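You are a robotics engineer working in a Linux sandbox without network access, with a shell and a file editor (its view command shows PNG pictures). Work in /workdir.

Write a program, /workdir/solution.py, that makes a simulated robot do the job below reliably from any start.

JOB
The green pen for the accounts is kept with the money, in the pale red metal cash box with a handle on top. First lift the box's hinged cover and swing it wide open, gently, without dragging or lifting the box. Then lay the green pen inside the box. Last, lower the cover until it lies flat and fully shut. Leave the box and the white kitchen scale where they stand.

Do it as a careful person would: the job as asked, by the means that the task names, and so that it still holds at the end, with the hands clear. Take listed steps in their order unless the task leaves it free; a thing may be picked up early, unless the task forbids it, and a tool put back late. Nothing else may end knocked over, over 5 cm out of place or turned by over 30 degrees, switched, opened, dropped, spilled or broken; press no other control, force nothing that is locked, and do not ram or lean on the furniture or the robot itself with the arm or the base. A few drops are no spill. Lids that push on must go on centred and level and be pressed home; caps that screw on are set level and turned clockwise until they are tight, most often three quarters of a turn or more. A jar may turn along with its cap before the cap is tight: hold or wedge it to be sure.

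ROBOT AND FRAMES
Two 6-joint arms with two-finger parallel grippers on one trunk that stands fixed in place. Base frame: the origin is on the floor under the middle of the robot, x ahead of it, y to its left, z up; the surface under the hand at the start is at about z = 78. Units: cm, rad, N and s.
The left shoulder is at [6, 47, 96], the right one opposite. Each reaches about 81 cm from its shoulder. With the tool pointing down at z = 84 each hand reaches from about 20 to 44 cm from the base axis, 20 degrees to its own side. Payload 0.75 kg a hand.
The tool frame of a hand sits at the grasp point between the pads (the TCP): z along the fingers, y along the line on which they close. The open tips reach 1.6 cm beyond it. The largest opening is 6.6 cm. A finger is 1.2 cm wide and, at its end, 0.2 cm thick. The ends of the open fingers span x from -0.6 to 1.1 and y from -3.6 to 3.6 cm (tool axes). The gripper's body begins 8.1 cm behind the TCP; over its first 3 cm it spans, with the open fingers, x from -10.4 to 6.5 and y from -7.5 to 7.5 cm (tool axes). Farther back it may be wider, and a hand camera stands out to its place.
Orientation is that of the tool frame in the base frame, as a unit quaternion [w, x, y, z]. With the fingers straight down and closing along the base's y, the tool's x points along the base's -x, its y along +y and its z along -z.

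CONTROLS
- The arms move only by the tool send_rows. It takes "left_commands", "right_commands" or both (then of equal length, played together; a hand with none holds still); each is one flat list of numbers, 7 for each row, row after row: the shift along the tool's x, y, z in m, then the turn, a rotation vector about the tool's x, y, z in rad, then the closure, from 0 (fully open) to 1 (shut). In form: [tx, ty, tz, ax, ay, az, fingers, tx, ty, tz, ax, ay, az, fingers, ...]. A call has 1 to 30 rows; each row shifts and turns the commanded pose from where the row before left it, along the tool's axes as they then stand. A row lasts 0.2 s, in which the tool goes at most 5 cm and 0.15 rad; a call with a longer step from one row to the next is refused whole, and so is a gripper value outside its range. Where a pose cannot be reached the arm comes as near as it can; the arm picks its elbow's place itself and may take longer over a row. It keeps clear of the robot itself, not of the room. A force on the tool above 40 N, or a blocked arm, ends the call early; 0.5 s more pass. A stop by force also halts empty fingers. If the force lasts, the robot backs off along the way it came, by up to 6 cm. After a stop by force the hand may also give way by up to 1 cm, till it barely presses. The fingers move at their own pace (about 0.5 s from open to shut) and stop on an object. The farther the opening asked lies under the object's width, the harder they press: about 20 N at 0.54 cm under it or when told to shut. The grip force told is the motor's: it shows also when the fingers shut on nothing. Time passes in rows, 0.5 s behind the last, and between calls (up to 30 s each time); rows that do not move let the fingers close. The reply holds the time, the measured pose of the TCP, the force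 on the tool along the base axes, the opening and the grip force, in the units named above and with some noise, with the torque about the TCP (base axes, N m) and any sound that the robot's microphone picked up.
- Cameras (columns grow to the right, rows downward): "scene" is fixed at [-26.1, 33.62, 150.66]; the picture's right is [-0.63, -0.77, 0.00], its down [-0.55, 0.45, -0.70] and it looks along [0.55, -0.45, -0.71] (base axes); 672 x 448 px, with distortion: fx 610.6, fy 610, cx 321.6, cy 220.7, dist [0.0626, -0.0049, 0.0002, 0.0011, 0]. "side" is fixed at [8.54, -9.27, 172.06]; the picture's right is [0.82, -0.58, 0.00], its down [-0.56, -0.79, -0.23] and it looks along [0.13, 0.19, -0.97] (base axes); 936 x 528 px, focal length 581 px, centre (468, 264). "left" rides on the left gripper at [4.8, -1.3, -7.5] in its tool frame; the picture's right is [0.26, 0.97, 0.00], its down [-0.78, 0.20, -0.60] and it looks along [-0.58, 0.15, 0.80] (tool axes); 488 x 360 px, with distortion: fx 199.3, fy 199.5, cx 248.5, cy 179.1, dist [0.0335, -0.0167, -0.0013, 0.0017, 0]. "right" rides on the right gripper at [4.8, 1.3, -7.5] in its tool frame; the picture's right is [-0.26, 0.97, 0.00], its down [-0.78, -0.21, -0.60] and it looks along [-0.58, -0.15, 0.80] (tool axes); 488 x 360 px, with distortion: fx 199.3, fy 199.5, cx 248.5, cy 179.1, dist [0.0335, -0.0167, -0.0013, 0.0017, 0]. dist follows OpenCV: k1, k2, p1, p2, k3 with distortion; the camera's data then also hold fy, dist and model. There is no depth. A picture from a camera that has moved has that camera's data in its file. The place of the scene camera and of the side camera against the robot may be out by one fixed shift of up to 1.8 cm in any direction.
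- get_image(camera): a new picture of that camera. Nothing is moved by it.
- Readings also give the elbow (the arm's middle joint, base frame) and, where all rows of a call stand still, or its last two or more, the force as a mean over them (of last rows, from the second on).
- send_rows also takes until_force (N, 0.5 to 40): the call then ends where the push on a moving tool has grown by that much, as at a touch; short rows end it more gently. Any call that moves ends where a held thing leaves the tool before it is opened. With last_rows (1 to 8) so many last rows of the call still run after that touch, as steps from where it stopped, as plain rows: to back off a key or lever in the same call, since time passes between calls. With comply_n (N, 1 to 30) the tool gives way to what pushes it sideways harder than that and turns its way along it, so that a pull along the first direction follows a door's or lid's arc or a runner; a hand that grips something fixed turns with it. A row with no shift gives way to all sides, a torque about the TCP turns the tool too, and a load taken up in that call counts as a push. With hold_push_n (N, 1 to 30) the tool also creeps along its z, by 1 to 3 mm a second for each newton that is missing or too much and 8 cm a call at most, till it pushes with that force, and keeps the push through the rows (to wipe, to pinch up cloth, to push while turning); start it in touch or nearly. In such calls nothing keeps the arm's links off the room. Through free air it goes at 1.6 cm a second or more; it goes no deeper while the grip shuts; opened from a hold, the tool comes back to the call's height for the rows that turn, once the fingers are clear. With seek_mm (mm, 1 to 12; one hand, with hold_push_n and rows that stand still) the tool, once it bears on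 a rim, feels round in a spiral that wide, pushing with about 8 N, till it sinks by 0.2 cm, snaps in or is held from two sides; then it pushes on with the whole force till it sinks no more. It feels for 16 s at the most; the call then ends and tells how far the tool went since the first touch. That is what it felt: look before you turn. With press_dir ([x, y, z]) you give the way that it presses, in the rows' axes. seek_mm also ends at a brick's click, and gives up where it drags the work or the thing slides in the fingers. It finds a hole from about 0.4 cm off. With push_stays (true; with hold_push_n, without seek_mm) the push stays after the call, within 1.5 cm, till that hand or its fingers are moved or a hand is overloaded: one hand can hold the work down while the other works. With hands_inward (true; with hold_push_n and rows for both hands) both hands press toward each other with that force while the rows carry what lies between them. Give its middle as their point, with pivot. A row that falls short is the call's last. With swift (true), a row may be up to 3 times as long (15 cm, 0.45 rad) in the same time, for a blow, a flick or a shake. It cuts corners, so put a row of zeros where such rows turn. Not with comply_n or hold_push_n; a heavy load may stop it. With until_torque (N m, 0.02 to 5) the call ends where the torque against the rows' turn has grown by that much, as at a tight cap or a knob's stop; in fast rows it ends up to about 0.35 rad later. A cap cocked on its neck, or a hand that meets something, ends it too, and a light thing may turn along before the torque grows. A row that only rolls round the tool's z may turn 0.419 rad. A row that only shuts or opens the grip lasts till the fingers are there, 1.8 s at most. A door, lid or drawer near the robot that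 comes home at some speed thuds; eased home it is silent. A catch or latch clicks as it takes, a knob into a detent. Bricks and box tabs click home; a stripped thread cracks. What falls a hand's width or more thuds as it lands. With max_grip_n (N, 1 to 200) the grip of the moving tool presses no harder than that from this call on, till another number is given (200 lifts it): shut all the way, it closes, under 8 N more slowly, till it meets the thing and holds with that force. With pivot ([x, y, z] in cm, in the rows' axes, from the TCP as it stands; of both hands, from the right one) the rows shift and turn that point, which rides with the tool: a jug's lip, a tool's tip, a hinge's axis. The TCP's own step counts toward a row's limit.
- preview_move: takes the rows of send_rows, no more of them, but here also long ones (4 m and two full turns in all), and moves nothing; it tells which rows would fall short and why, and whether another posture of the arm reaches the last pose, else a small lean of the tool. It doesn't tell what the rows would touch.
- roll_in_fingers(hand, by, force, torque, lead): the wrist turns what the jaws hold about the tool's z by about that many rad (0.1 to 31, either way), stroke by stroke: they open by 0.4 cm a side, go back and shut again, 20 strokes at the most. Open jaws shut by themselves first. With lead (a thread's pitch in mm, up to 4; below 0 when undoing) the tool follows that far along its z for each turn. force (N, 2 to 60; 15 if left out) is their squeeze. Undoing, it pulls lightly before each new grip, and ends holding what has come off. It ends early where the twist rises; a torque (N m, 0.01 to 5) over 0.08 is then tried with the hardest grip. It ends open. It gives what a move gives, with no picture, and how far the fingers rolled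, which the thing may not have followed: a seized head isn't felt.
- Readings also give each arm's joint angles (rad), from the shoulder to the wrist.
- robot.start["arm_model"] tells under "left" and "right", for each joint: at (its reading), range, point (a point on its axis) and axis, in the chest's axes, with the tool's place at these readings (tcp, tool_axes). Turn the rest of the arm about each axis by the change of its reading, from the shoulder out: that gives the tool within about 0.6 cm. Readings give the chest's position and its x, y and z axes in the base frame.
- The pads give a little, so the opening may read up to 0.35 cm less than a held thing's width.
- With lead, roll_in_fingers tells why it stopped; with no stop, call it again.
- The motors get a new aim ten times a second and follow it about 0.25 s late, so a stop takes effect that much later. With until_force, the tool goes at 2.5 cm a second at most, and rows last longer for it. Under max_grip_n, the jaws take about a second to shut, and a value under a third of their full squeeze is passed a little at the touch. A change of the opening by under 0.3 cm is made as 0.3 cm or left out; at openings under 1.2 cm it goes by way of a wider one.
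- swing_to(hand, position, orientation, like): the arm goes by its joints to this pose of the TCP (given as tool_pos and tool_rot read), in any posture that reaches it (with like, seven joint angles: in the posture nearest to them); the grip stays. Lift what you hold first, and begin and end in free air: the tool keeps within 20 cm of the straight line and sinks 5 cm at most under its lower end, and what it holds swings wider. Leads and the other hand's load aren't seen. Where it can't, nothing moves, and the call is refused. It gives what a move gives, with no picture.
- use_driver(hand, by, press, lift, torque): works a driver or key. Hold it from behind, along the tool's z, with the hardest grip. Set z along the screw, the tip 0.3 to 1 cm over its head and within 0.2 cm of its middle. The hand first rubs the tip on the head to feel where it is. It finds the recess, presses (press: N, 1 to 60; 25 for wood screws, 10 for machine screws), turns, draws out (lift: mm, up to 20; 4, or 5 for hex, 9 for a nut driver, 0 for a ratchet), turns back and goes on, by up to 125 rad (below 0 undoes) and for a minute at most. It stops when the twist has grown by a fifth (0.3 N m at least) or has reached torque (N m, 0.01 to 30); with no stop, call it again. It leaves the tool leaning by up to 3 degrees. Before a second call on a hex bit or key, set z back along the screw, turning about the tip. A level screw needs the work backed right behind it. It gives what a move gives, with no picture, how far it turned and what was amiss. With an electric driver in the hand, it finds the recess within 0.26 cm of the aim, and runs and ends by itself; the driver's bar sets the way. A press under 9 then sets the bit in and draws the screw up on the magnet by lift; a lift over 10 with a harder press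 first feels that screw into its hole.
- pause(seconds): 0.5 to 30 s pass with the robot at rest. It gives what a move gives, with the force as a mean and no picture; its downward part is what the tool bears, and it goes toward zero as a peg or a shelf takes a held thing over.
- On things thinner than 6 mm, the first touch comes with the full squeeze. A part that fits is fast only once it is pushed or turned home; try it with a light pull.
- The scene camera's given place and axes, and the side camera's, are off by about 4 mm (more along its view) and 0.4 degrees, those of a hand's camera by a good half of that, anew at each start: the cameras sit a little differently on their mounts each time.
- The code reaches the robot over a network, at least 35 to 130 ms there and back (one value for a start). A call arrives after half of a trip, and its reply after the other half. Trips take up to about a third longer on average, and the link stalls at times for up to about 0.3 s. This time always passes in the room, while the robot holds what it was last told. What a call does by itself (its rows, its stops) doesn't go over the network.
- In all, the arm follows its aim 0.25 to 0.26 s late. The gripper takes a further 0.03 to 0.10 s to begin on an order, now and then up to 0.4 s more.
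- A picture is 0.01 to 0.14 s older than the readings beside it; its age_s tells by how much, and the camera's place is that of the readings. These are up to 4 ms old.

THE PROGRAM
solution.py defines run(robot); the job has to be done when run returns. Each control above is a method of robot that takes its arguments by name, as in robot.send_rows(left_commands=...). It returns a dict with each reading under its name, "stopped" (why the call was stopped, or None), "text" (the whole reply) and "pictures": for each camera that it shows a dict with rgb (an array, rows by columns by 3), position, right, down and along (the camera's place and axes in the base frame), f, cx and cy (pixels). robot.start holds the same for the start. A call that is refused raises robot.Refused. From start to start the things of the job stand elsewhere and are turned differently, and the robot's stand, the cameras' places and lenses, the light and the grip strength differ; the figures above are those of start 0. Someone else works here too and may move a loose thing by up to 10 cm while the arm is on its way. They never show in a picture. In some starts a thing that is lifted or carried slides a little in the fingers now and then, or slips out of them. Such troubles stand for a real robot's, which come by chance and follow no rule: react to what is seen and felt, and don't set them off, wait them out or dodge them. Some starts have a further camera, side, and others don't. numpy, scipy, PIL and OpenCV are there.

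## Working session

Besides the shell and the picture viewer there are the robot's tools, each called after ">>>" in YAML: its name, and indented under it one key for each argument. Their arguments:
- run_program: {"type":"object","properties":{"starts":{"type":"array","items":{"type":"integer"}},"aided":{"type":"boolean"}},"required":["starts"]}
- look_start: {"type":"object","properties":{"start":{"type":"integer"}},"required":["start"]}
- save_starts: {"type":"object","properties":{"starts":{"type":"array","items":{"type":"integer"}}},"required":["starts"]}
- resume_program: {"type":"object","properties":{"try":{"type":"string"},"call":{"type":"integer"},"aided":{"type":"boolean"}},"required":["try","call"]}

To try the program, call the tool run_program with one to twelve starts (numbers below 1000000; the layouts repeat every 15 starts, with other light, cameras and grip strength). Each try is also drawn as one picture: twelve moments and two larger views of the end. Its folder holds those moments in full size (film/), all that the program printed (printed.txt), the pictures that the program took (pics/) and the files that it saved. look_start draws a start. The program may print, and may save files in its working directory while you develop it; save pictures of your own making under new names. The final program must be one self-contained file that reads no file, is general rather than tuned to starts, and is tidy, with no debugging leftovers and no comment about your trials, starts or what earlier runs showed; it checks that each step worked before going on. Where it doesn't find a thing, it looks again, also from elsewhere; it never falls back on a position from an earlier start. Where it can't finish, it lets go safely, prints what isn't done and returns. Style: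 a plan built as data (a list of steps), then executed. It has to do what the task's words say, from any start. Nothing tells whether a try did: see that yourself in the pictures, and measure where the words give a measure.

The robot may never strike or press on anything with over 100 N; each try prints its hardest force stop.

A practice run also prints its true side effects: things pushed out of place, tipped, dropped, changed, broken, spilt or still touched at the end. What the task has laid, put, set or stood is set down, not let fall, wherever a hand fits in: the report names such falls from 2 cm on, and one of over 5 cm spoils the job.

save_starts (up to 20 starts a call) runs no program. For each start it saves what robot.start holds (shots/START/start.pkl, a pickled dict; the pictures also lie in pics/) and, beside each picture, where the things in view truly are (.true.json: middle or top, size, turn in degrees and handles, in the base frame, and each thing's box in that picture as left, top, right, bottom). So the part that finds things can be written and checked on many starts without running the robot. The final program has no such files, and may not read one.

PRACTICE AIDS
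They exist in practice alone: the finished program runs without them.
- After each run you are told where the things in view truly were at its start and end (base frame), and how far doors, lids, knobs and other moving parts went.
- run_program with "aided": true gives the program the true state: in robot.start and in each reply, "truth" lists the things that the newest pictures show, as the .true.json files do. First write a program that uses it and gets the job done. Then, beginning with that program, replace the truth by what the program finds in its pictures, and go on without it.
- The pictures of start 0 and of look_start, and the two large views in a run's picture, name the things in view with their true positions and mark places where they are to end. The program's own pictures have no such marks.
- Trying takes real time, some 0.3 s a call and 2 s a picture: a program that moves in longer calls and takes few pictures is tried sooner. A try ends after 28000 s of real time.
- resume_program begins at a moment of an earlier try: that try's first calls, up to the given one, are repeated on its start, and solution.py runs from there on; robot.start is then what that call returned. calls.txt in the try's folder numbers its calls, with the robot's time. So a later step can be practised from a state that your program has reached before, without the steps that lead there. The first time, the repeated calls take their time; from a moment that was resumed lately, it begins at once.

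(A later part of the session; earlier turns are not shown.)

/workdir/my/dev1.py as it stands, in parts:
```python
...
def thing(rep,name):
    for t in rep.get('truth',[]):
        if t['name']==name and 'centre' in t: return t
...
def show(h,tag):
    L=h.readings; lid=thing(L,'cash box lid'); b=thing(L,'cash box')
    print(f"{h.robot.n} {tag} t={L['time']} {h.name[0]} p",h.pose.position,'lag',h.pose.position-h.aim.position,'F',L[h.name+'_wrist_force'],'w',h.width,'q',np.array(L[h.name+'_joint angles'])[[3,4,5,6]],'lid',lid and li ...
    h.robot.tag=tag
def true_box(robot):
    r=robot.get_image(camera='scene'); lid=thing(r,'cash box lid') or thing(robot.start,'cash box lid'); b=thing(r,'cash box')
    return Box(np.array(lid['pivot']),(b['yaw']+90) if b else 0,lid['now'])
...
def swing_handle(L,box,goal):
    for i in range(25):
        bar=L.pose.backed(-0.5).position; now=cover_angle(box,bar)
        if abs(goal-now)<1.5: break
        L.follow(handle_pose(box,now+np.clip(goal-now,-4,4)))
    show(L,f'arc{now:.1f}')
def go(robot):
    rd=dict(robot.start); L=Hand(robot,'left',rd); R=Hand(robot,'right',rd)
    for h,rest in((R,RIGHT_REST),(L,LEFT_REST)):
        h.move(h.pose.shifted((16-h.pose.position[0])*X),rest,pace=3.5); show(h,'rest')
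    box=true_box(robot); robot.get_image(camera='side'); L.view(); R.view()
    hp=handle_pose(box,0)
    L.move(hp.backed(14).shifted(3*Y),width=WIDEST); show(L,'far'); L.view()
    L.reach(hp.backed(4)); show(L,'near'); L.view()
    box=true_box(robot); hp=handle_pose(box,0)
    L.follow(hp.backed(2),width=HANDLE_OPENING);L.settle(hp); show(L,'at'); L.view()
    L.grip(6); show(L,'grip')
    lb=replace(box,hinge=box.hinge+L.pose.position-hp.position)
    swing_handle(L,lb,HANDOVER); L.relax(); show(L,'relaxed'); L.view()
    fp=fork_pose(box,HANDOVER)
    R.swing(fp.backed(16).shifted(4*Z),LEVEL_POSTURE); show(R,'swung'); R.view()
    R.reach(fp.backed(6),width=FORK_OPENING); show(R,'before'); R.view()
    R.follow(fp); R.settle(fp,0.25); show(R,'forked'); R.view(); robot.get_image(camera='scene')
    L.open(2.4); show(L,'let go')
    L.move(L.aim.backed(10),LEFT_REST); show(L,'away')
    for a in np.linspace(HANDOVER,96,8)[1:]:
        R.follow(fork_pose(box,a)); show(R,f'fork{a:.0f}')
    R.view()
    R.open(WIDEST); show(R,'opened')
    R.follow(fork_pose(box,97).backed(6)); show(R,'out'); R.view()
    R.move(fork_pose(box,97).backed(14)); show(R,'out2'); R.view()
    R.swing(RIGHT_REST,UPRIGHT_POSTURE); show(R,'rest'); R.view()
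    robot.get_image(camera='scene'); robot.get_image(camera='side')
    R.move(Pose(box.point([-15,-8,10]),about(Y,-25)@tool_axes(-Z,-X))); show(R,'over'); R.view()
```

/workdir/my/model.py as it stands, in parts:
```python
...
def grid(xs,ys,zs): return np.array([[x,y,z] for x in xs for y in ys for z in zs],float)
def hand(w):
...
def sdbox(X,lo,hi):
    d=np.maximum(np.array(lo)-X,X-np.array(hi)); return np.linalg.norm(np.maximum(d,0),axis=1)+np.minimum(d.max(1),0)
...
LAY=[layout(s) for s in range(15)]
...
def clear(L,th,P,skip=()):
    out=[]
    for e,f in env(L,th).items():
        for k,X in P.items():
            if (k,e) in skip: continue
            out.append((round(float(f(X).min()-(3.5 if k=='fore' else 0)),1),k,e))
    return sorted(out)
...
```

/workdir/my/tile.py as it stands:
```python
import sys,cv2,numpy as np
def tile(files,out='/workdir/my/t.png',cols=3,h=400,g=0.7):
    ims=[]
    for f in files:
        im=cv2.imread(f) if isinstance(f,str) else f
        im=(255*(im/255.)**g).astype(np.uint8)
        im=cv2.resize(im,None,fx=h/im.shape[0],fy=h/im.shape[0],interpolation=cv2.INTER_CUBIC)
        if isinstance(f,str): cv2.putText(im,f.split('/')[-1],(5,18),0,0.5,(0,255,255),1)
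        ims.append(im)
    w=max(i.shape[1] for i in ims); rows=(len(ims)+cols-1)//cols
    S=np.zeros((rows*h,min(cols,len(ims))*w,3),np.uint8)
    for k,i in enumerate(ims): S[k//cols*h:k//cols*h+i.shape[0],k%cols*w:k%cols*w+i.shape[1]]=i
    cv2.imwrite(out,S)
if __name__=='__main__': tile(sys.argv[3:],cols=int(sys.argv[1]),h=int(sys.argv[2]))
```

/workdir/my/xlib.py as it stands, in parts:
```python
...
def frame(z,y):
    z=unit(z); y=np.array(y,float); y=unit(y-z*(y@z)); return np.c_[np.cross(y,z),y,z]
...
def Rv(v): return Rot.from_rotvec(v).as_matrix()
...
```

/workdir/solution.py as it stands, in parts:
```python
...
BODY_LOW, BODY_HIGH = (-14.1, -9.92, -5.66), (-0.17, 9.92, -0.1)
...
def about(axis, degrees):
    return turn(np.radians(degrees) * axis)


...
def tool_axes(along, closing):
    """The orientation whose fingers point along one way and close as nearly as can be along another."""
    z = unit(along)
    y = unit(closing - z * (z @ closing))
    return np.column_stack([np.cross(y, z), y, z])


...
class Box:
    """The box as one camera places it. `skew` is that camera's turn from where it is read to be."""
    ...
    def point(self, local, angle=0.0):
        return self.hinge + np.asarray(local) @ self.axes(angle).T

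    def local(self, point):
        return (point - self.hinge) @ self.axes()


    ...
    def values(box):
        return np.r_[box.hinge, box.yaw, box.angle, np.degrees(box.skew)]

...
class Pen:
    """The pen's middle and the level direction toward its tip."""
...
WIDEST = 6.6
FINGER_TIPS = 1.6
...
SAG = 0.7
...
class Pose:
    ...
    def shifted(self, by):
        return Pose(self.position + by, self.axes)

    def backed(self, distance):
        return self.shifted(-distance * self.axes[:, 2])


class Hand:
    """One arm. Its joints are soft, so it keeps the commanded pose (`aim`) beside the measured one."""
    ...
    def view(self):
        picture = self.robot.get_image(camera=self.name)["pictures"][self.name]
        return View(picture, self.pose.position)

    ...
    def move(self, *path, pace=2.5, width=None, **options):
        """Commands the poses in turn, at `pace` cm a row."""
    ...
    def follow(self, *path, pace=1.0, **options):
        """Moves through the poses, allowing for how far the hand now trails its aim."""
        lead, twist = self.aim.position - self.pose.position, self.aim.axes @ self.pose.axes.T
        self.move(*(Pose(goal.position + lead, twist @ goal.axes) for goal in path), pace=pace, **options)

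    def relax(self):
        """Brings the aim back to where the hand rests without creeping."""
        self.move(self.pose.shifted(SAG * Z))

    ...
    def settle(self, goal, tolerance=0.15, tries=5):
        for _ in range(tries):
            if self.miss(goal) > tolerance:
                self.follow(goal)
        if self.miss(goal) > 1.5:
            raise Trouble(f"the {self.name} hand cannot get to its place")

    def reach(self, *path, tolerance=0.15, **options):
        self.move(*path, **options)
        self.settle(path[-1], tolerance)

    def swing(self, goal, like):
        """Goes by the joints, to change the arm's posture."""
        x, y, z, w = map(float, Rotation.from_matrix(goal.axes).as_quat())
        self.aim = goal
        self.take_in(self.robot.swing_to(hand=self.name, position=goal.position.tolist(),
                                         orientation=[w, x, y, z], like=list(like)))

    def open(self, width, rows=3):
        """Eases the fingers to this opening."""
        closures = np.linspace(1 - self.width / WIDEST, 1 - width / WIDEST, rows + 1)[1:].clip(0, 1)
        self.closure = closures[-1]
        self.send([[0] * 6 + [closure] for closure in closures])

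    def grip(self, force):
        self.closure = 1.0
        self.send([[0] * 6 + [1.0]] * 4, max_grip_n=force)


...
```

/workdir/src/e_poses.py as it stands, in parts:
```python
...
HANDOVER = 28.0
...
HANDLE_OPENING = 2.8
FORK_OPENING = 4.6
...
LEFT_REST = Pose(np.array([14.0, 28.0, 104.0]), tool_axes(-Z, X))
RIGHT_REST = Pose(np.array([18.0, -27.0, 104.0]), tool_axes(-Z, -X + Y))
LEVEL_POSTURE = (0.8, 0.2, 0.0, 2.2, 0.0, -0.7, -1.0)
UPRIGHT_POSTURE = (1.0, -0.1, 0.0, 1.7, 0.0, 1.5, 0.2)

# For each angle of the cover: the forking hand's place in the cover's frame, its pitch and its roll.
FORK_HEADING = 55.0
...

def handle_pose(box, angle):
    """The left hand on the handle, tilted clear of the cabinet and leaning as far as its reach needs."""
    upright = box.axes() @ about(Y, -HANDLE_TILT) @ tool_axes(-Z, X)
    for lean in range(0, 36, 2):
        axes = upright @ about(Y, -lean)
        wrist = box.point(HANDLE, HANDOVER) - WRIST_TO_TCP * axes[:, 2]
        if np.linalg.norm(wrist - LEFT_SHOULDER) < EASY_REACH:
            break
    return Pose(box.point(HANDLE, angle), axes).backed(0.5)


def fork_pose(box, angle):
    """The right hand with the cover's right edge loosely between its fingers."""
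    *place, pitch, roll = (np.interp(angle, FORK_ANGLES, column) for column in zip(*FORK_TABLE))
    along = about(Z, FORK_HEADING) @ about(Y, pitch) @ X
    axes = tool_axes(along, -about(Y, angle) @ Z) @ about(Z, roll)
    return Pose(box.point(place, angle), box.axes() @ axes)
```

```bash
cd /workdir/runs/007_start9/pics; ls *.png; python3 /workdir/my/tile.py 4 340 $(ls *.png | tail -12)
```

```text
000_left.png
000_right.png
000_scene.png
000_side.png
004_scene.png
005_side.png
006_left.png
007_right.png
009_left.png
017_left.png
018_scene.png
026_left.png
040_left.png
042_right.png
050_right.png
054_right.png
055_scene.png
067_right.png
071_right.png
073_right.png
076_right.png
077_scene.png
078_side.png
080_right.png
```

View /workdir/my/t.png

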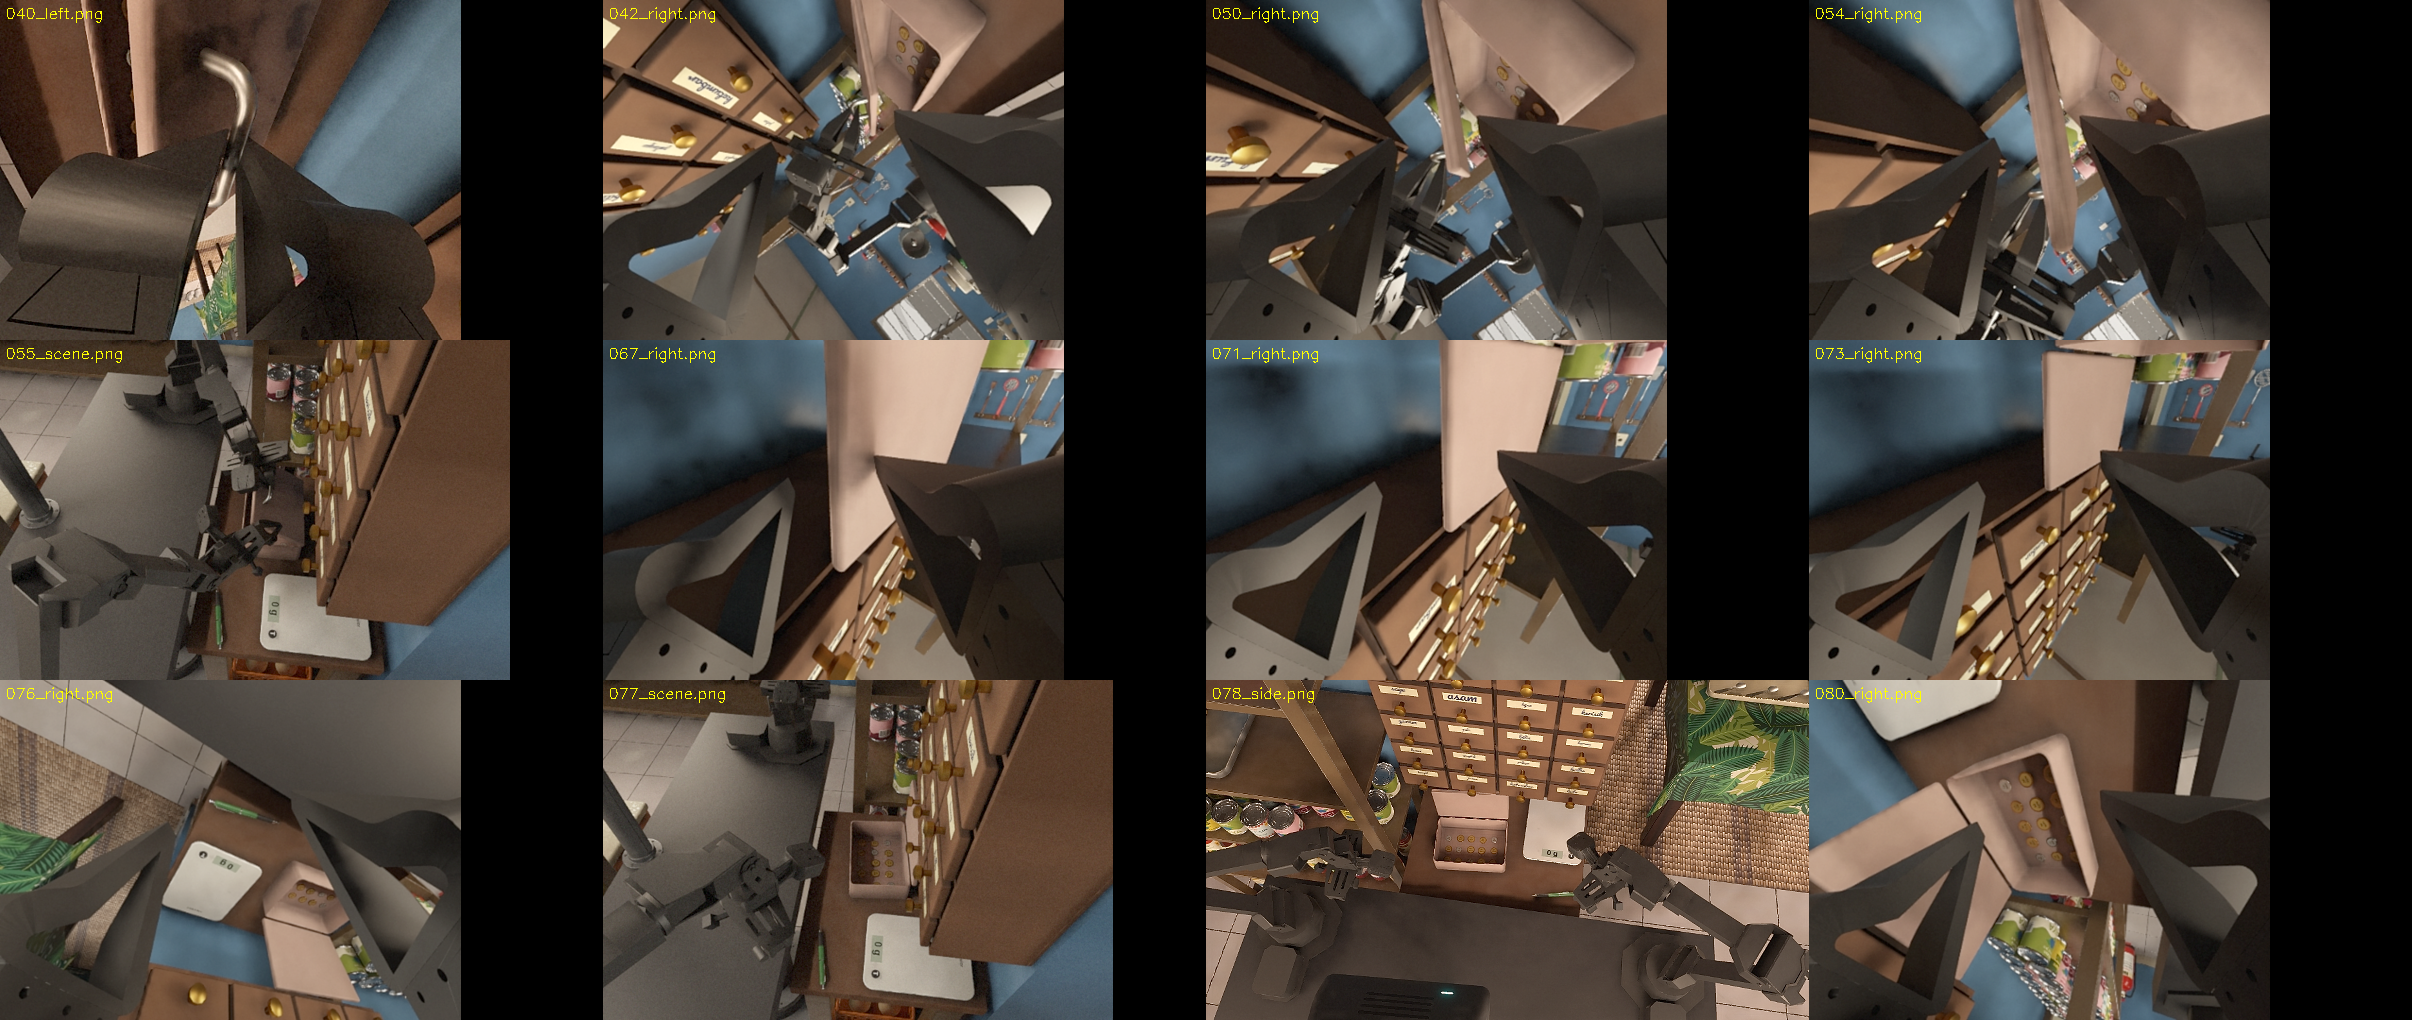

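```bash
cd /workdir/my; cat > s5.py <<'E'
from model import *
from scipy.optimize import differential_evolution
np.set_printoptions(precision=2,suppress=True,linewidth=170)
def Rz(d): return Rv([0,0,np.radians(d)])
def Ry(d): return Rv([0,np.radians(d),0])
def dense(w):
    P=hand(w); ls=np.linspace
    P['rail']=grid(ls(-2.8,2.8,3),ls(-7.5,7.5,21),[-8.1,-10.5]); P['mount']=grid(ls(-10.4,-3,9),[-2.3,0,2.3],[-8.1,-10.5,-13]); P['cube']=grid([4,5.2,6.5],ls(-2.6,2.6,5),[-7.6,-8.8,-10])
    return P
def walls(X):
    w=[sdbox(X,[-14.1,-10,-6],[-13.8,10,-0.1]),sdbox(X,[-0.4,-10,-6],[-0.1,10,-0.1]),sdbox(X,[-14.1,-10,-6],[-0.1,-9.7,-0.1]),sdbox(X,[-14.1,9.7,-6],[-0.1,10,-0.1])]
    return np.min(w,axis=0)
def pose(v):
    yaw,psi,phi,dx,dy,off=v
    B=Rz(yaw)@Ry(-phi); R=B@frame([0,0,-1],[-1,0,0])@Ry(-psi); pen=np.array([dx,dy,79.75-84.1]); ax=Rz(yaw)@[0,1,0]
    return pen-ax*off-1.25*R[:,2],R,pen,ax
H=dense(2.2)
def cl(v,th=95):
    p,R,pen,ax=pose(v); out=[]
    for k,X in H.items():
        X=p+X@R.T; out.append((walls(X).min(),k,'wall')); out.append((sdbox(X@Ry(th),[-14.3,-10.2,0],[0,10.2,1.2]).min(),k,'lid'))
        out.append((sdbox(X+[0,0,6.5],[-2.3,-50,16.6],[50,50,99]).min(),k,'knob'))
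    E=pen+np.outer([-7.1,7.1],ax); out.append((min(9.7-np.abs(E[:,1]).max(),6.7-np.abs(E[:,0]+7.1).max())-0.3,'pen','wall'))
    return sorted(out)
def dist(v,P):
    p,R,_,_=pose(v); return np.linalg.norm(P+p-20*R[:,2]-[6,-47,96])
if __name__=='__main__':
  for yr in ((0,0.01),(-45,0)):
   for pm in (12,18,24,35):
    for need in (1.3,1.7):
     r=differential_evolution(lambda v:dist(v,LAY[13]['P'])+30*max(0,need-cl(v)[0][0]),[yr,(0,pm),(-15,15),(-10,-5),(-3,3),(-2,2)],seed=0,maxiter=40,popsize=10,tol=1e-3,polish=False)
     print(pm,need,r.x,'dist',round(dist(r.x,LAY[13]['P']),1),[(round(a,1),b,c) for a,b,c in cl(r.x)[:3]])
E
python3 s5.py
```

```text
12 1.3 [ 0.   11.97  9.97 -7.95 -1.    1.94] dist 58.8 [(np.float64(1.3), 'fing', 'wall'), (np.float64(1.3), 'pen', 'wall'), (np.float64(1.3), 'rail', 'knob')]
12 1.7 [ 0.01 11.88  5.56 -7.91 -0.59  1.99] dist 60.0 [(np.float64(1.7), 'rail', 'lid'), (np.float64(1.7), 'rail', 'knob'), (np.float64(1.7), 'pen', 'wall')]
18 1.3 [ 0.01 17.77  9.95 -7.78 -1.    1.99] dist 57.1 [(np.float64(1.3), 'pen', 'wall'), (np.float64(1.3), 'rail', 'knob'), (np.float64(1.3), 'fing', 'wall')]
18 1.7 [ 0.01 17.57  5.94 -7.93 -0.54  1.93] dist 58.3 [(np.float64(1.7), 'fing', 'wall'), (np.float64(1.7), 'rail', 'lid'), (np.float64(1.7), 'rail', 'knob')]
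24 1.3 [ 0.   23.69 14.34 -7.4  -0.82  1.82] dist 55.1 [(np.float64(1.3), 'fing', 'wall'), (np.float64(1.3), 'rail', 'knob'), (np.float64(1.3), 'cube', 'wall')]
24 1.7 [ 0.   17.2   5.95 -7.92 -0.59  1.94] dist 58.4 [(np.float64(1.7), 'fing', 'wall'), (np.float64(1.7), 'rail', 'knob'), (np.float64(1.7), 'rail', 'lid')]
35 1.3 [ 0.   25.48 12.03 -7.59 -0.89  1.61] dist 55.1 [(np.float64(1.3), 'fing', 'wall'), (np.float64(1.3), 'cube', 'wall'), (np.float64(1.4), 'rail', 'knob')]
35 1.7 [ 0.   17.66  6.   -7.92 -0.61  1.99] dist 58.2 [(np.float64(1.7), 'fing', 'wall'), (np.float64(1.7), 'rail', 'lid'), (np.float64(1.7), 'rail', 'knob')]
12 1.3 [-0.31 11.7   9.47 -7.95 -1.    1.96] dist 59.0 [(np.float64(1.3), 'pen', 'wall'), (np.float64(1.3), 'fing', 'wall'), (np.float64(1.3), 'rail', 'knob')]
12 1.7 [-1.38 11.98  5.44 -7.8  -0.6   1.98] dist 60.0 [(np.float64(1.7), 'pen', 'wall'), (np.float64(1.7), 'fing', 'wall'), (np.float64(1.7), 'rail', 'knob')]
18 1.3 [-6.55 17.93  8.76 -7.01 -1.03  1.91] dist 57.6 [(np.float64(1.3), 'pen', 'wall'), (np.float64(1.4), 'rail', 'knob'), (np.float64(1.5), 'fing', 'wall')]
18 1.7 [-3.15 17.52  5.85 -7.55 -0.58  1.96] dist 58.3 [(np.float64(1.7), 'rail', 'knob'), (np.float64(1.7), 'fing', 'wall'), (np.float64(1.7), 'rail', 'lid')]
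24 1.3 [-1.31 23.92 11.26 -7.45 -0.69  1.92] dist 55.6 [(np.float64(1.3), 'fing', 'wall'), (np.float64(1.4), 'rail', 'knob'), (np.float64(1.4), 'cube', 'wall')]
24 1.7 [-3.67 18.16  5.91 -7.46 -0.46  1.95] dist 58.3 [(np.float64(1.7), 'rail', 'lid'), (np.float64(1.7), 'fing', 'wall'), (np.float64(1.7), 'rail', 'knob')]
35 1.3 [-6.19 28.75 12.48 -6.92  0.14 -1.39] dist 57.8 [(np.float64(1.3), 'rail', 'wall'), (np.float64(1.3), 'fing', 'wall'), (np.float64(1.4), 'cube', 'wall')]
35 1.7 [-3.52 18.09  5.81 -7.52 -0.18  1.72] dist 58.7 [(np.float64(1.7), 'fing', 'wall'), (np.float64(1.7), 'rail', 'lid'), (np.float64(1.7), 'rail', 'knob')]
```

```bash
cd /workdir/my; cat > s6.py <<'E'
from model import *
import itertools
np.set_printoptions(precision=2,suppress=True,linewidth=170)
def Rz(d): return Rv([0,0,np.radians(d)])
def Ry(d): return Rv([0,np.radians(d),0])
def dense(w):
    P=hand(w); ls=np.linspace
    P['rail']=grid(ls(-2.8,2.8,3),ls(-7.5,7.5,11),[-8.1,-10.5]); P['mount']=grid(ls(-10.4,-3,5),[-2.3,0,2.3],[-8.1,-10.5,-13])
    return P
def fk_(th,a,y,h,gam,pitch,nth):
    z=Rz(gam)@Ry(pitch)@[1,0,0]; return Ry(th)@[-a,y,h],frame(z,-Ry(nth)@[0,0,1])
def report(th,a,y,h,gam,pitch,nth,w=4.6,lid=None):
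    p,R=fk_(th,a,y,h,gam,pitch,nth); cs=[]
    for s in (3,0):
        L=LAY[s]; P={k:L['P']+p+v@R.T for k,v in dense(w).items()}; cs+=clear(L,min(th,100),P,[('fing','lid')])[:5]
    u=[]
    for c in sorted(cs):
        if c[1:] not in [x[1:] for x in u]: u.append(c)
    T=Ry(th).T@R; c=np.array([-a,y,h]); ti=c+T@[0,w/2,1.6]; to=c+T@[0,-w/2,1.6]
    zs=np.linspace(1.6,-5,40); o=c+(np.c_[0*zs,-w/2+0*zs,zs]@T.T); o=o[o[:,1]>-10]
    return u[0][0],f"th{th} a{a} y{y} h{h} g{gam} p{pitch} n{nth} inner {ti} outer ov {to[1]+10:.1f} gap {o[:,2].min()-1:.1f} {u[:3]}"
if __name__=='__main__':
  for r in [(28,9.8,-9.4,.6,55,19,28),(35,8.2,-9.0,.6,55,18,35),(50,9.2,-8.9,.5,55,13,45),(65,10,-8.8,.4,55,8,53),(80,8.6,-8.7,.3,55,4,62),(93,7.3,-8.6,.2,55,1,68),(103,7.3,-8.6,.2,55,1,68)]: print(report(*r)[1])
  res=[report(102,a,-8.5,.2,g,p,n,w=w) for a,g,p,n,w in itertools.product((6.5,7,7.5,8),(48,52,56),(-4,0,4),(50,58,66,74),(4.6,))]
  for r in sorted(res)[::-1][:14]: print(r[1])
E
python3 s6.py
```

```text
th28 a9.8 y-9.4 h0.6 g55 p19 n28 inner [-8.84 -8.22 -1.75] outer ov 1.9 gap 1.8 [(2.0, 'fing', 'body'), (2.5, 'rail', 'plat'), (4.6, 'mount', 'lid')]
th35 a8.2 y-9.0 h0.6 g55 p18 n35 inner [-7.12 -7.65 -1.6 ] outer ov 2.1 gap 1.8 [(1.9, 'fing', 'body'), (3.4, 'mount', 'lid'), (3.4, 'rail', 'plat')]
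th50 a9.2 y-8.9 h0.5 g55 p13 n45 inner [-7.85 -7.18 -1.25] outer ov 1.9 gap 1.5 [(3.6, 'rail', 'knob'), (3.8, 'fing', 'body'), (4.3, 'mount', 'lid')]
th65 a10 y-8.8 h0.4 g55 p8 n53 inner [-8.56 -6.76 -0.87] outer ov 1.8 gap 1.2 [(1.7, 'rail', 'knob'), (2.7, 'fing', 'knob'), (3.1, 'rail', 'cab')]
th80 a8.6 y-8.7 h0.3 g55 p4 n62 inner [-7.32 -6.39 -0.62] outer ov 1.6 gap 1.0 [(0.9, 'rail', 'knob'), (2.0, 'rail', 'cab'), (2.3, 'fing', 'cab')]
th93 a7.3 y-8.6 h0.2 g55 p1 n68 inner [-6.2  -6.13 -0.52] outer ov 1.5 gap 0.7 [(1.6, 'rail', 'cab'), (2.7, 'rail', 'body'), (2.8, 'fing', 'body')]
th103 a7.3 y-8.6 h0.2 g55 p1 n68 inner [-6.09 -6.13 -0.31] outer ov 1.5 gap 0.5 [(1.2, 'rail', 'cab'), (2.0, 'mount', 'knob'), (2.5, 'fing', 'cab')]
th102 a8 y-8.5 h0.2 g48 p-4 n74 inner [-7.31 -5.81 -0.19] outer ov 1.2 gap 0.7 [(2.1, 'mount', 'knob'), (2.3, 'rail', 'cab'), (2.4, 'rail', 'body')]
th102 a8 y-8.5 h0.2 g48 p-4 n50 inner [-6.47 -6.17  0.5 ] outer ov 1.5 gap -0.4 [(2.0, 'rail', 'body'), (2.0, 'rail', 'knob'), (2.2, 'fing', 'body')]
th102 a7.5 y-8.5 h0.2 g48 p0 n74 inner [-6.58 -5.88 -0.14] outer ov 1.3 gap 0.6 [(2.0, 'rail', 'cab'), (2.1, 'mount', 'knob'), (2.1, 'rail', 'body')]
th102 a7.5 y-8.5 h0.2 g52 p-4 n74 inner [-6.8  -5.85 -0.39] outer ov 1.4 gap 0.7 [(1.9, 'mount', 'knob'), (2.1, 'rail', 'body'), (2.6, 'fing', 'body')]
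th102 a7.5 y-8.5 h0.2 g48 p-4 n74 inner [-6.81 -5.81 -0.19] outer ov 1.2 gap 0.7 [(1.9, 'rail', 'body'), (2.3, 'mount', 'knob'), (2.6, 'fing', 'body')]
th102 a7 y-8.5 h0.2 g56 p-4 n66 inner [-5.96 -5.96 -0.38] outer ov 1.6 gap 0.5 [(1.9, 'fing', 'body'), (1.9, 'rail', 'body'), (2.3, 'rail', 'cab')]
th102 a7 y-8.5 h0.2 g52 p0 n74 inner [-6.08 -5.91 -0.34] outer ov 1.4 gap 0.6 [(1.9, 'mount', 'knob'), (2.1, 'rail', 'body'), (2.3, 'rail', 'cab')]
th102 a6.5 y-8.5 h0.2 g52 p4 n74 inner [-5.37 -5.98 -0.31] outer ov 1.5 gap 0.5 [(1.9, 'mount', 'knob'), (2.0, 'rail', 'cab'), (2.2, 'fing', 'body')]
th102 a7.5 y-8.5 h0.2 g56 p-4 n66 inner [-6.46 -5.96 -0.38] outer ov 1.6 gap 0.5 [(1.8, 'rail', 'cab'), (2.1, 'rail', 'body'), (2.3, 'fing', 'body')]
th102 a7.5 y-8.5 h0.2 g52 p-4 n50 inner [-5.97 -6.16  0.3 ] outer ov 1.7 gap -0.2 [(1.8, 'fing', 'body'), (1.8, 'rail', 'cab'), (2.0, 'rail', 'body')]
th102 a7.5 y-8.5 h0.2 g48 p0 n50 inner [-5.8  -6.29  0.5 ] outer ov 1.7 gap -0.4 [(1.8, 'rail', 'knob'), (2.1, 'fing', 'body'), (2.1, 'rail', 'body')]
th102 a6.5 y-8.5 h0.2 g48 p4 n50 inner [-4.65 -6.41  0.48] outer ov 1.8 gap -0.5 [(1.8, 'fing', 'body'), (2.0, 'rail', 'body'), (2.2, 'rail', 'cab')]
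th102 a7 y-8.5 h0.2 g52 p0 n66 inner [-5.77 -6.01 -0.14] outer ov 1.5 gap 0.4 [(1.7, 'rail', 'cab'), (1.9, 'rail', 'body'), (2.0, 'fing', 'body')]
th102 a7 y-8.5 h0.2 g52 p0 n50 inner [-5.31 -6.27  0.3 ] outer ov 1.8 gap -0.3 [(1.7, 'rail', 'cab'), (1.8, 'fing', 'body'), (2.2, 'rail', 'body')]
```

```bash
cd /workdir; python3 - <<'E'
s=open('src/e_poses.py').read()
a=s.index("# For each angle"); b=s.index("def handle_pose")
s=s[:a]+'''# Cover angle: the forking hand's place in the cover's frame, then its heading, pitch and roll.
FORK_TABLE = {28: (-9.8, -9.3, 0.6, 55, 19, 28),
              60: (-9.4, -8.8, 0.4, 55, 7, 52),
              80: (-8.0, -8.6, 0.3, 54, 0, 64),
              100: (-7.3, -8.5, 0.1, 53, -3, 72)}

PEN_OPENING = 2.8
PEN_LEAN = 17.0
PEN_GRIP_OFFSET = 1.5
PEN_IN_BOX = np.array([-7.8, -0.6, -4.35])
LAYING_TILT = 7.0
PLATFORM = (-50, -80, 0), (18, 80, 83.5)


'''+s[b:]
a=s.index("def fork_pose")
s=s[:a]+'''def fork_pose(box, angle, inward=0.0):
    """The right hand with the cover's right edge loosely between its fingers."""
    *place, heading, pitch, roll = (np.interp(angle, list(FORK_TABLE), column)
                                    for column in zip(*FORK_TABLE.values()))
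    axes = tool_axes(about(Z, heading) @ about(Y, pitch) @ X, -about(Y, roll) @ Z)
    return Pose(box.point(place + inward * X, angle), box.axes() @ axes)


def pen_pose(middle, way, tilt):
    """The right hand on a level pen, leaning toward its shoulder and tilted about the pen."""
    way = way if way[1] > 0 else -way
    axes = about(way, -tilt) @ tool_axes(-Z, np.cross(Z, way)) @ about(Y, -PEN_LEAN)
    return Pose(middle - PEN_GRIP_OFFSET * way, axes).backed(1.25)


def gap(points, low, high):
    return np.linalg.norm(np.maximum(np.maximum(low - points, points - high), 0), axis=1).min()


def picking_pose(pen, box):
    """The least tilted pose on the pen that keeps the fingers off the box and the robot's platform."""
    fingers = np.array([[side * (0.6 + back / 3), finger * (PEN_OPENING / 2 + 0.25 + 0.4 * back), FINGER_TIPS - back]
                        for back in np.linspace(0, 6.6, 7) for side in (-1, 0, 1) for finger in (-1, 1)])

    def room(pose):
        points = pose.position + fingers @ pose.axes.T
        return min(gap(points, *PLATFORM), gap(box.local(points), BODY_LOW, BODY_HIGH), 1.3)

    tilts = sorted(range(-20, 21, 4), key=abs)
    return max((pen_pose(pen.middle, pen.toward_tip, tilt) for tilt in tilts), key=room)


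def laying_pose(box):
    return pen_pose(box.point(PEN_IN_BOX), box.axes() @ Y, LAYING_TILT)
'''
open('src/e_poses.py','w').write(s)
s=open('my/dev1.py').read()
s=s[:s.index("def go(robot)")]+'''def cur_box(robot):
    lid=thing(robot.readings,'cash box lid'); b=thing(robot.readings,'cash box')
    return Box(np.array(lid['pivot']),(b['yaw']+90) if b else 0,lid['now'])
def cur_pen(robot):
    p=thing(robot.readings,'pen'); return Pen(np.array(p['centre'])+0.05*Z,about(Z,p['yaw'])@X,8,1)
def go(robot):
    rd=dict(robot.start); L=Hand(robot,'left',rd); R=Hand(robot,'right',rd)
    for h,rest in((R,RIGHT_REST),(L,LEFT_REST)):
        h.move(h.pose.shifted((16-h.pose.position[0])*X),rest,pace=3.5)
    robot.tag='survey'; box=true_box(robot); robot.get_image(camera='side')
    def take_handle(angle):
        hp=handle_pose(cur_box(robot),angle)
        L.move(hp.backed(13).shifted(2*Y),width=WIDEST); robot.tag=f'far{angle:.0f}'; L.view()
        hp=handle_pose(cur_box(robot),angle)
        L.reach(hp.backed(4),tolerance=0.5); robot.tag=f'near{angle:.0f}'; L.view()
        box=cur_box(robot); hp=handle_pose(box,box.angle)
        L.follow(hp.backed(2),width=HANDLE_OPENING);L.settle(hp,0.25); show(L,'at')
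        L.grip(6); show(L,'grip')
        return replace(box,hinge=box.hinge+L.pose.position-hp.position)
    lb=take_handle(0)
    swing_handle(L,lb,HANDOVER); L.relax(); show(L,'relaxed')
    box=cur_box(robot); fp=fork_pose(box,HANDOVER)
    R.swing(fp.backed(16).shifted(3*Z),LEVEL_POSTURE)
    R.reach(fp.backed(6),width=FORK_OPENING,tolerance=0.5); robot.tag='before28'; R.view()
    R.follow(fp); R.settle(fp,0.4); show(R,'forked')
    R.follow(fork_pose(box,36,1.8)); show(R,'under')
    L.open(2.4); show(L,'let go')
    L.move(L.aim.backed(10),LEFT_REST)
    for a in np.linspace(36,102,8)[1:]:
        R.follow(fork_pose(box,a,1.8*np.clip((60-a)/24,0,1))); show(R,f'fork{a:.0f}')
    R.settle(fork_pose(box,102),0.2,2); show(R,'end')
    R.open(WIDEST)
    R.move(fork_pose(box,100).backed(8).shifted(SAG*Z)); show(R,'out'); R.view()
    R.move(fork_pose(box,100).backed(16))
    R.swing(RIGHT_REST,UPRIGHT_POSTURE); show(R,'rest'); R.view()
    box=true_box(robot); pen=cur_pen(robot); pp=picking_pose(pen,box)
    R.move(pp.shifted(16*Z),pp.shifted(11*Z),width=WIDEST); robot.tag='penfar'; R.view()
    pen=cur_pen(robot); pp=picking_pose(pen,box)
    R.reach(pp.backed(3),width=PEN_OPENING,tolerance=0.4); show(R,'pennear'); R.view()
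    pen=cur_pen(robot); pp=picking_pose(pen,box); print(pp)
    R.follow(pp.shifted(0.8*Z)); R.settle(pp.shifted(0.8*Z),0.2,2); show(R,'above')
    for i in range(5):
        R.move(R.aim.shifted(-0.4*Z)); show(R,'down')
    R.grip(15); show(R,'grip'); R.view()
    R.move(pp.shifted(5*Z),pace=1.5); show(R,'lift'); R.view()
    lp=laying_pose(box)
    R.move(lp.shifted(7.5*Z+box.axes()@[-1.5,-19,0]),lp.shifted(7.5*Z-1.5*X)); show(R,'overbox'); R.view()
    print(thing(robot.readings,'pen'))
    R.reach(lp.shifted(5*Z),tolerance=0.3); R.follow(lp.shifted(2*Z)); R.follow(lp); R.settle(lp,0.2); show(R,'laid'); print(thing(robot.readings,'pen'))
    R.open(2.2); R.move(lp.shifted(5*Z),lp.shifted(10*Z-2*X),pace=1.5); show(R,'up')
    R.move(lp.shifted(13*Z+box.axes()@[-5,-6,0]),width=WIDEST); robot.tag='check'; R.view(); print(thing(robot.readings,'pen'))
    R.move(Pose(np.array([20,min(box.hinge[1]-14,-10),100.]),R.aim.axes),RIGHT_REST)
    box=cur_box(robot); fp=fork_pose(box,box.angle)
    R.swing(fp.backed(22).shifted(4*Z),LEVEL_POSTURE); R.move(fp.backed(13)); robot.tag='far100'; R.view()
    R.reach(fp.backed(6),tolerance=0.4); robot.tag='before100'; R.view()
    R.follow(fp.backed(3)); R.follow(fp); R.settle(fp,0.3); show(R,'forked'); R.open(FORK_OPENING)
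    for a in np.linspace(box.angle,36,10)[1:]:
        R.follow(fork_pose(box,a)); show(R,f'fork{a:.0f}')
    R.relax()
    lb=take_handle(cur_box(robot).angle)
    R.follow(fork_pose(box,HANDOVER)); R.move(fork_pose(box,HANDOVER).backed(12)); show(R,'left')
    swing_handle(L,lb,0); L.open(HANDLE_OPENING); show(L,'shut')
    L.move(L.aim.backed(10)); robot.tag='final'; L.view(); L.move(LEFT_REST); robot.get_image(camera='scene')
'''
open('my/dev1.py','w').write(s)
E
cat src/*.py my/dev1.py > solution.py
```

```text
(no output)
```

>>> run_program:
  starts: [9]
  aided: true

```text
start 9: the program ran to its end; ended at 73 s after 60 calls; force stops 1, the hardest at 47 N; side effects: none; picture: runs/008_start9/film.png
truly, at the start (base frame, cm): cash box lid middle [34.9, 6.5, 84.7], turned to -0.0 degrees (shut 0.0, open 100.0); pen middle [24.8, -18.7, 78.5], turned 101.0 degrees; coriander drawer middle [48.2, -6.1, 102.4], slid to 0.0 (shut 0.0, open 11.3); cardamom drawer middle [48.2, -6.1, 111.9], slid to 0.0 (shut 0.0, open 11.3); cumin drawer middle [48.2, 6.2, 102.4], slid to 0.0 (shut 0.0, open 11.3); cloves drawer middle [48.2, 6.2, 111.9], slid to 0.0 (shut 0.0, open 11.3); turmeric drawer middle [48.2, 18.5, 102.4], slid to 0.0 (shut 0.0, open 11.3); curry powder drawer middle [48.2, 18.5, 111.9], slid to 0.0 (shut 0.0, open 11.3); pepper drawer middle [48.2, -18.4, 102.4], slid to 0.0 (shut 0.0, open 11.3); fenugreek drawer middle [48.2, -18.4, 111.9], slid to 0.0 (shut 0.0, open 11.3); dried anchovies drawer middle [48.2, -6.1, 121.4], slid to 0.0 (shut 0.0, open 11.3); sugar drawer middle [48.2, 6.2, 121.4], slid to 0.0 (shut 0.0, open 11.3); salt drawer middle [48.2, 18.5, 121.4], slid to 0.0 (shut 0.0, open 11.3); peanuts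 drawer middle [48.2, -18.4, 121.4], slid to 0.0 (shut 0.0, open 11.3); cash box middle [35.0, 6.5, 81.0], turned -90.0 degrees; sesame drawer middle [48.2, -6.1, 130.9], slid to 0.0 (shut 0.0, open 11.3)
truly, at the end (base frame, cm): cash box lid middle [43.6, 6.9, 91.3], turned to 75.9 degrees (shut 0.0, open 100.0); pen middle [28.6, -8.4, 78.4], turned 99.0 degrees; cash box top [37.7, 5.9, 78.3], turned -81.0 degrees; kitchen scale tare button middle [36.4, -22.0, 79.9], slid to -0.0 (shut 0.0, open 0.2); coin middle [34.6, -0.9, 78.5], turned -77.0 degrees; coin middle [38.3, -0.4, 78.5], turned -71.0 degrees; kitchen scale middle [45.0, -16.5, 78.9], turned -90.0 degrees; coin middle [34.3, 2.4, 78.5], turned -79.0 degrees; coin middle [37.6, 3.1, 78.5], turned -74.0 degrees; coin middle [41.8, 0.3, 78.5], turned -79.0 degrees; coin middle [33.5, 5.6, 78.5], turned -75.0 degrees; coin middle [41.0, 3.5, 78.5], turned -88.0 degrees; cash box middle [37.7, 5.9, 81.0], turned -81.0 degrees; coin middle [37.3, 6.3, 78.5], turned -71.0 degrees; coin middle [33.0, 8.9, 78.5], turned -76.0 degrees; coin middle [40.6, 7.0, 78.5], turned -83.0 degrees
truly, parts that move: cash box lid turns from 0 (shut) to 100 (open) degrees: -0 at the start, -0 to 92 on the way, 75.9 at the end; coriander drawer slides from 0 (shut) to 113 (open) mm: 0 at the start, 0 to 0 on the way, 0 at the end; cardamom drawer slides from 0 (shut) to 113 (open) mm: 0 at the start, 0 to 0 on the way, 0 at the end; cumin drawer slides from 0 (shut) to 113 (open) mm: 0 at the start, 0 to 0 on the way, 0 at the end; cloves drawer slides from 0 (shut) to 113 (open) mm: 0 at the start, 0 to 0 on the way, 0 at the end; turmeric drawer slides from 0 (shut) to 113 (open) mm: 0 at the start, 0 to 0 on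 the way, 0 at the end; curry powder drawer slides from 0 (shut) to 113 (open) mm: 0 at the start, 0 to 0 on the way, 0 at the end; pepper drawer slides from 0 (shut) to 113 (open) mm: 0 at the start, 0 to 0 on the way, 0 at the end
5 -0.11 -1.05 -0.37] lid 92.0 box ([35.1, 6.7, 81.0], -89.0)
38 fork102 t=48.8 r p [43.43 -1.31 91.07] lag [-1.41  0.55 -0.92] F [-12.6, -7.3, 7.6] w 4.68 q [ 1.91 -0.12 -1.08 -0.29] lid 84.8 box ([36.5, 6.5, 81.0], -87.0)
40 end t=50.5 r p [44.43 -2.05 90.9 ] lag [-0.64  0.08 -1.49] F [-9.8, -8.6, 0.8] w 4.63 q [ 1.91 -0.12 -1.07 -0.29] lid 75.9 box ([37.7, 5.9, 81.0], -81.0)
42 out t=53.8 r p [38.77 -8.31 89.38] lag [-0.25 -0.07 -2.17] F [6.9, 8.9, -11.7] w 6.6 q [ 2.24 -0.12 -1.27 -0.3 ] lid 75.9 box ([37.7, 5.9, 81.0], -81.0)
45 rest t=59.5 r p [ 18.05 -27.11 103.08] lag [ 0.05 -0.11 -0.92] F [1.8, 0.3, -8.8] w 6.6 q [ 2.06 -0.    1.5   0.24] lid 75.9 box ([37.7, 5.9, 81.0], -81.0)
50 pennear t=64.4 r p [ 25.19 -21.38  82.79] lag [-0.13  0.01  0.18] F [1.2, 1.5, 7.4] w 2.81 q [ 2.34  0.47  0.57 -1.37] lid 75.9 box ([37.7, 5.9, 81.0], -81.0)
Pose(position=array([ 26.66, -14.93,  79.75]), axes=array([[ 0.18, -0.98, -0.06],
       [-0.94, -0.19,  0.29],
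       [-0.29,  0.  , -0.96]]))
54 above t=68.2 r p [ 26.61 -14.87  80.29] lag [-0.32 -0.48 -0.58] F [-1.6, -3.2, 2.3] w 2.81 q [ 2.13  0.44  0.55 -1.24] lid 75.9 box ([37.7, 5.9, 81.0], -81.0)
55 down t=69.1 r p [ 26.72 -14.7   80.29] lag [-0.21 -0.31 -0.18] F [-2.5, -4.3, 7.2] w 2.78 q [ 2.13  0.44  0.54 -1.24] lid 75.9 box ([37.7, 5.9, 81.0], -81.0)
56 down t=69.9 r p [ 26.71 -14.71  79.84] lag [-0.22 -0.32 -0.23] F [-3.8, -4.7, 5.4] w 2.81 q [ 2.13  0.45  0.53 -1.25] lid 75.9 box ([37.7, 5.9, 81.0], -81.0)
57 down t=70.7 r p [ 26.76 -14.68  79.58] lag [-0.17 -0.29 -0.09] F [-4.8, -9.2, 13.2] w 2.86 q [ 2.13  0.46  0.52 -1.26] lid 75.9 box ([37.7, 5.9, 81.0], -81.0)
58 down t=71.5 r p [ 26.82 -14.65  79.59] lag [-0.11 -0.26  0.32] F [-6.9, -14.5, 21.1] w 2.96 q [ 2.13  0.47  0.52 -1.28] lid 75.9 box ([37.7, 5.9, 81.0], -81.0)
59 down t=72.4 r p [ 26.84 -14.65  79.59] lag [-0.09 -0.26  0.72] F [-4.2, -13.7, 31.2] w 3.02 q [ 2.13  0.48  0.52 -1.3 ] lid 75.9 box ([37.7, 5.9, 81.0], -81.0)
!! 60 down time: 73.2 | left_tool_pos: [14.01, 28.08, 103.96] | left_tool_rot: [0.002, 0.708, 0.706, 0.002] | left_wrist_force: [-2.0, 1.2, -3.6] | left_mean force: [0.9, -3.79, 0.21] | left_torque: [-0.23, -0.16, -0.01] | left_gripper_width: 2.39 | left_finger_force: 0.0 | left_joint angles: [1.175, -0.51, 0.0, 2.119, -0.005 []
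TROUBLE the right arm was stopped: stopped in row 1 (right hand): the force on the tool passed its limit at 47 N (the readings are from after the stop); the commanded pose is now the measured one
```

```bash
cd /workdir; d=$(ls -d runs/* | tail -1); echo $d; cut -c1-200 $d/printed.txt | head -48
```

```text
runs/008_start9
11 at t=14.8 l p [30.29  6.44 88.16] lag [-0.16 -0.24  0.77] F [0.3, -2.4, 6.3] w 2.81 q [ 1.68 -0.51  0.95 -0.09] lid -0.0 box ([35.0, 6.5, 81.0], -90.0)
12 grip t=17.4 l p [30.47  6.55 88.02] lag [ 0.02 -0.13  0.63] F [2.7, -4.2, 7.0] w 0.78 q [ 1.68 -0.52  0.94 -0.09] lid -0.0 box ([35.0, 6.5, 81.0], -90.0)
22 arc27.7 t=25.8 l p [33.43  6.49 93.01] lag [-0.38  0.06 -1.87] F [-0.8, -1.1, -10.2] w 0.78 q [ 1.55 -0.45  1.06 -0.25] lid 26.7 box ([35.3, 6.5, 81.0], -89.0)
23 relaxed t=26.6 l p [33.47  6.66 93.22] lag [ 0.04  0.17 -0.49] F [-1.4, 7.3, -7.2] w 0.78 q [ 1.55 -0.45  1.07 -0.26] lid 28.0 box ([35.1, 6.6, 81.0], -89.0)
28 forked t=34.4 r p [34.02 -2.74 89.19] lag [-0.24 -0.34 -0.66] F [-7.8, -10.9, 4.7] w 4.6 q [ 2.17  0.08 -0.68 -1.22] lid 28.2 box ([35.1, 6.6, 81.0], -89.0)
29 under t=35.6 r p [36.23 -2.5  89.05] lag [-0.31 -0.26 -0.8 ] F [-7.0, -8.9, 7.3] w 4.6 q [ 2.12 -0.01 -0.72 -1.1 ] lid 28.2 box ([35.1, 6.6, 81.0], -89.0)
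30 let go t=37.4 l p [33.5   6.63 93.26] lag [ 0.07  0.14 -0.45] F [2.9, -6.7, 2.2] w 2.39 q [ 1.54 -0.45  1.07 -0.26] lid 28.1 box ([35.1, 6.6, 81.0], -89.0)
32 fork45 t=42.4 r p [36.73 -2.28 90.29] lag [-0.27 -0.03 -1.04] F [-0.2, 1.8, 2.8] w 4.63 q [ 2.11 -0.02 -0.79 -0.98] lid 40.2 box ([35.1, 6.6, 81.0], -89.0)
33 fork55 t=43.4 r p [37.2  -2.37 91.19] lag [-0.55 -0.13 -1.62] F [-3.0, -3.2, 0.3] w 4.63 q [ 2.11 -0.03 -0.84 -0.86] lid 48.4 box ([35.1, 6.6, 81.0], -89.0)
34 fork64 t=44.7 r p [38.88 -2.14 93.05] lag [-0.42 -0.15 -1.03] F [-8.7, -9.0, 5.2] w 4.63 q [ 2.08 -0.08 -0.9  -0.7 ] lid 67.3 box ([35.1, 6.7, 81.0], -89.0)
35 fork74 t=45.8 r p [40.26 -1.86 92.5 ] lag [-0.46 -0.02 -0.83] F [-8.5, -10.0, 6.7] w 4.6 q [ 2.03 -0.08 -0.97 -0.59] lid 75.7 box ([35.1, 6.7, 81.0], -89.0)
36 fork83 t=46.8 r p [41.59 -1.97 92.03] lag [-0.54 -0.09 -0.76] F [-8.7, -7.4, 8.0] w 4.6 q [ 2.   -0.1  -1.04 -0.46] lid 85.2 box ([35.1, 6.7, 81.0], -89.0)
37 fork93 t=47.8 r p [42.53 -1.65 91.64] lag [-0.87  0.09 -0.77] F [-12.9, -10.4, 8.0] w 4.65 q [ 1.95 -0.11 -1.05 -0.37] lid 92.0 box ([35.1, 6.7, 81.0], -89.0)
38 fork102 t=48.8 r p [43.43 -1.31 91.07] lag [-1.41  0.55 -0.92] F [-12.6, -7.3, 7.6] w 4.68 q [ 1.91 -0.12 -1.08 -0.29] lid 84.8 box ([36.5, 6.5, 81.0], -87.0)
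40 end t=50.5 r p [44.43 -2.05 90.9 ] lag [-0.64  0.08 -1.49] F [-9.8, -8.6, 0.8] w 4.63 q [ 1.91 -0.12 -1.07 -0.29] lid 75.9 box ([37.7, 5.9, 81.0], -81.0)
42 out t=53.8 r p [38.77 -8.31 89.38] lag [-0.25 -0.07 -2.17] F [6.9, 8.9, -11.7] w 6.6 q [ 2.24 -0.12 -1.27 -0.3 ] lid 75.9 box ([37.7, 5.9, 81.0], -81.0)
45 rest t=59.5 r p [ 18.05 -27.11 103.08] lag [ 0.05 -0.11 -0.92] F [1.8, 0.3, -8.8] w 6.6 q [ 2.06 -0.    1.5   0.24] lid 75.9 box ([37.7, 5.9, 81.0], -81.0)
50 pennear t=64.4 r p [ 25.19 -21.38  82.79] lag [-0.13  0.01  0.18] F [1.2, 1.5, 7.4] w 2.81 q [ 2.34  0.47  0.57 -1.37] lid 75.9 box ([37.7, 5.9, 81.0], -81.0)
Pose(position=array([ 26.66, -14.93,  79.75]), axes=array([[ 0.18, -0.98, -0.06],
       [-0.94, -0.19,  0.29],
       [-0.29,  0.  , -0.96]]))
54 above t=68.2 r p [ 26.61 -14.87  80.29] lag [-0.32 -0.48 -0.58] F [-1.6, -3.2, 2.3] w 2.81 q [ 2.13  0.44  0.55 -1.24] lid 75.9 box ([37.7, 5.9, 81.0], -81.0)
55 down t=69.1 r p [ 26.72 -14.7   80.29] lag [-0.21 -0.31 -0.18] F [-2.5, -4.3, 7.2] w 2.78 q [ 2.13  0.44  0.54 -1.24] lid 75.9 box ([37.7, 5.9, 81.0], -81.0)
56 down t=69.9 r p [ 26.71 -14.71  79.84] lag [-0.22 -0.32 -0.23] F [-3.8, -4.7, 5.4] w 2.81 q [ 2.13  0.45  0.53 -1.25] lid 75.9 box ([37.7, 5.9, 81.0], -81.0)
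57 down t=70.7 r p [ 26.76 -14.68  79.58] lag [-0.17 -0.29 -0.09] F [-4.8, -9.2, 13.2] w 2.86 q [ 2.13  0.46  0.52 -1.26] lid 75.9 box ([37.7, 5.9, 81.0], -81.0)
58 down t=71.5 r p [ 26.82 -14.65  79.59] lag [-0.11 -0.26  0.32] F [-6.9, -14.5, 21.1] w 2.96 q [ 2.13  0.47  0.52 -1.28] lid 75.9 box ([37.7, 5.9, 81.0], -81.0)
59 down t=72.4 r p [ 26.84 -14.65  79.59] lag [-0.09 -0.26  0.72] F [-4.2, -13.7, 31.2] w 3.02 q [ 2.13  0.48  0.52 -1.3 ] lid 75.9 box ([37.7, 5.9, 81.0], -81.0)
!! 60 down time: 73.2 | left_tool_pos: [14.01, 28.08, 103.96] | left_tool_rot: [0.002, 0.708, 0.706, 0.002] | left_wrist_force: [-2.0, 1.2, -3.6] | left_mean force: [0.9, -3.79, 0.21] | left_torque: [
TROUBLE the right arm was stopped: stopped in row 1 (right hand): the force on the tool passed its limit at 47 N (the readings are from after the stop); the commanded pose is now the measured one
```

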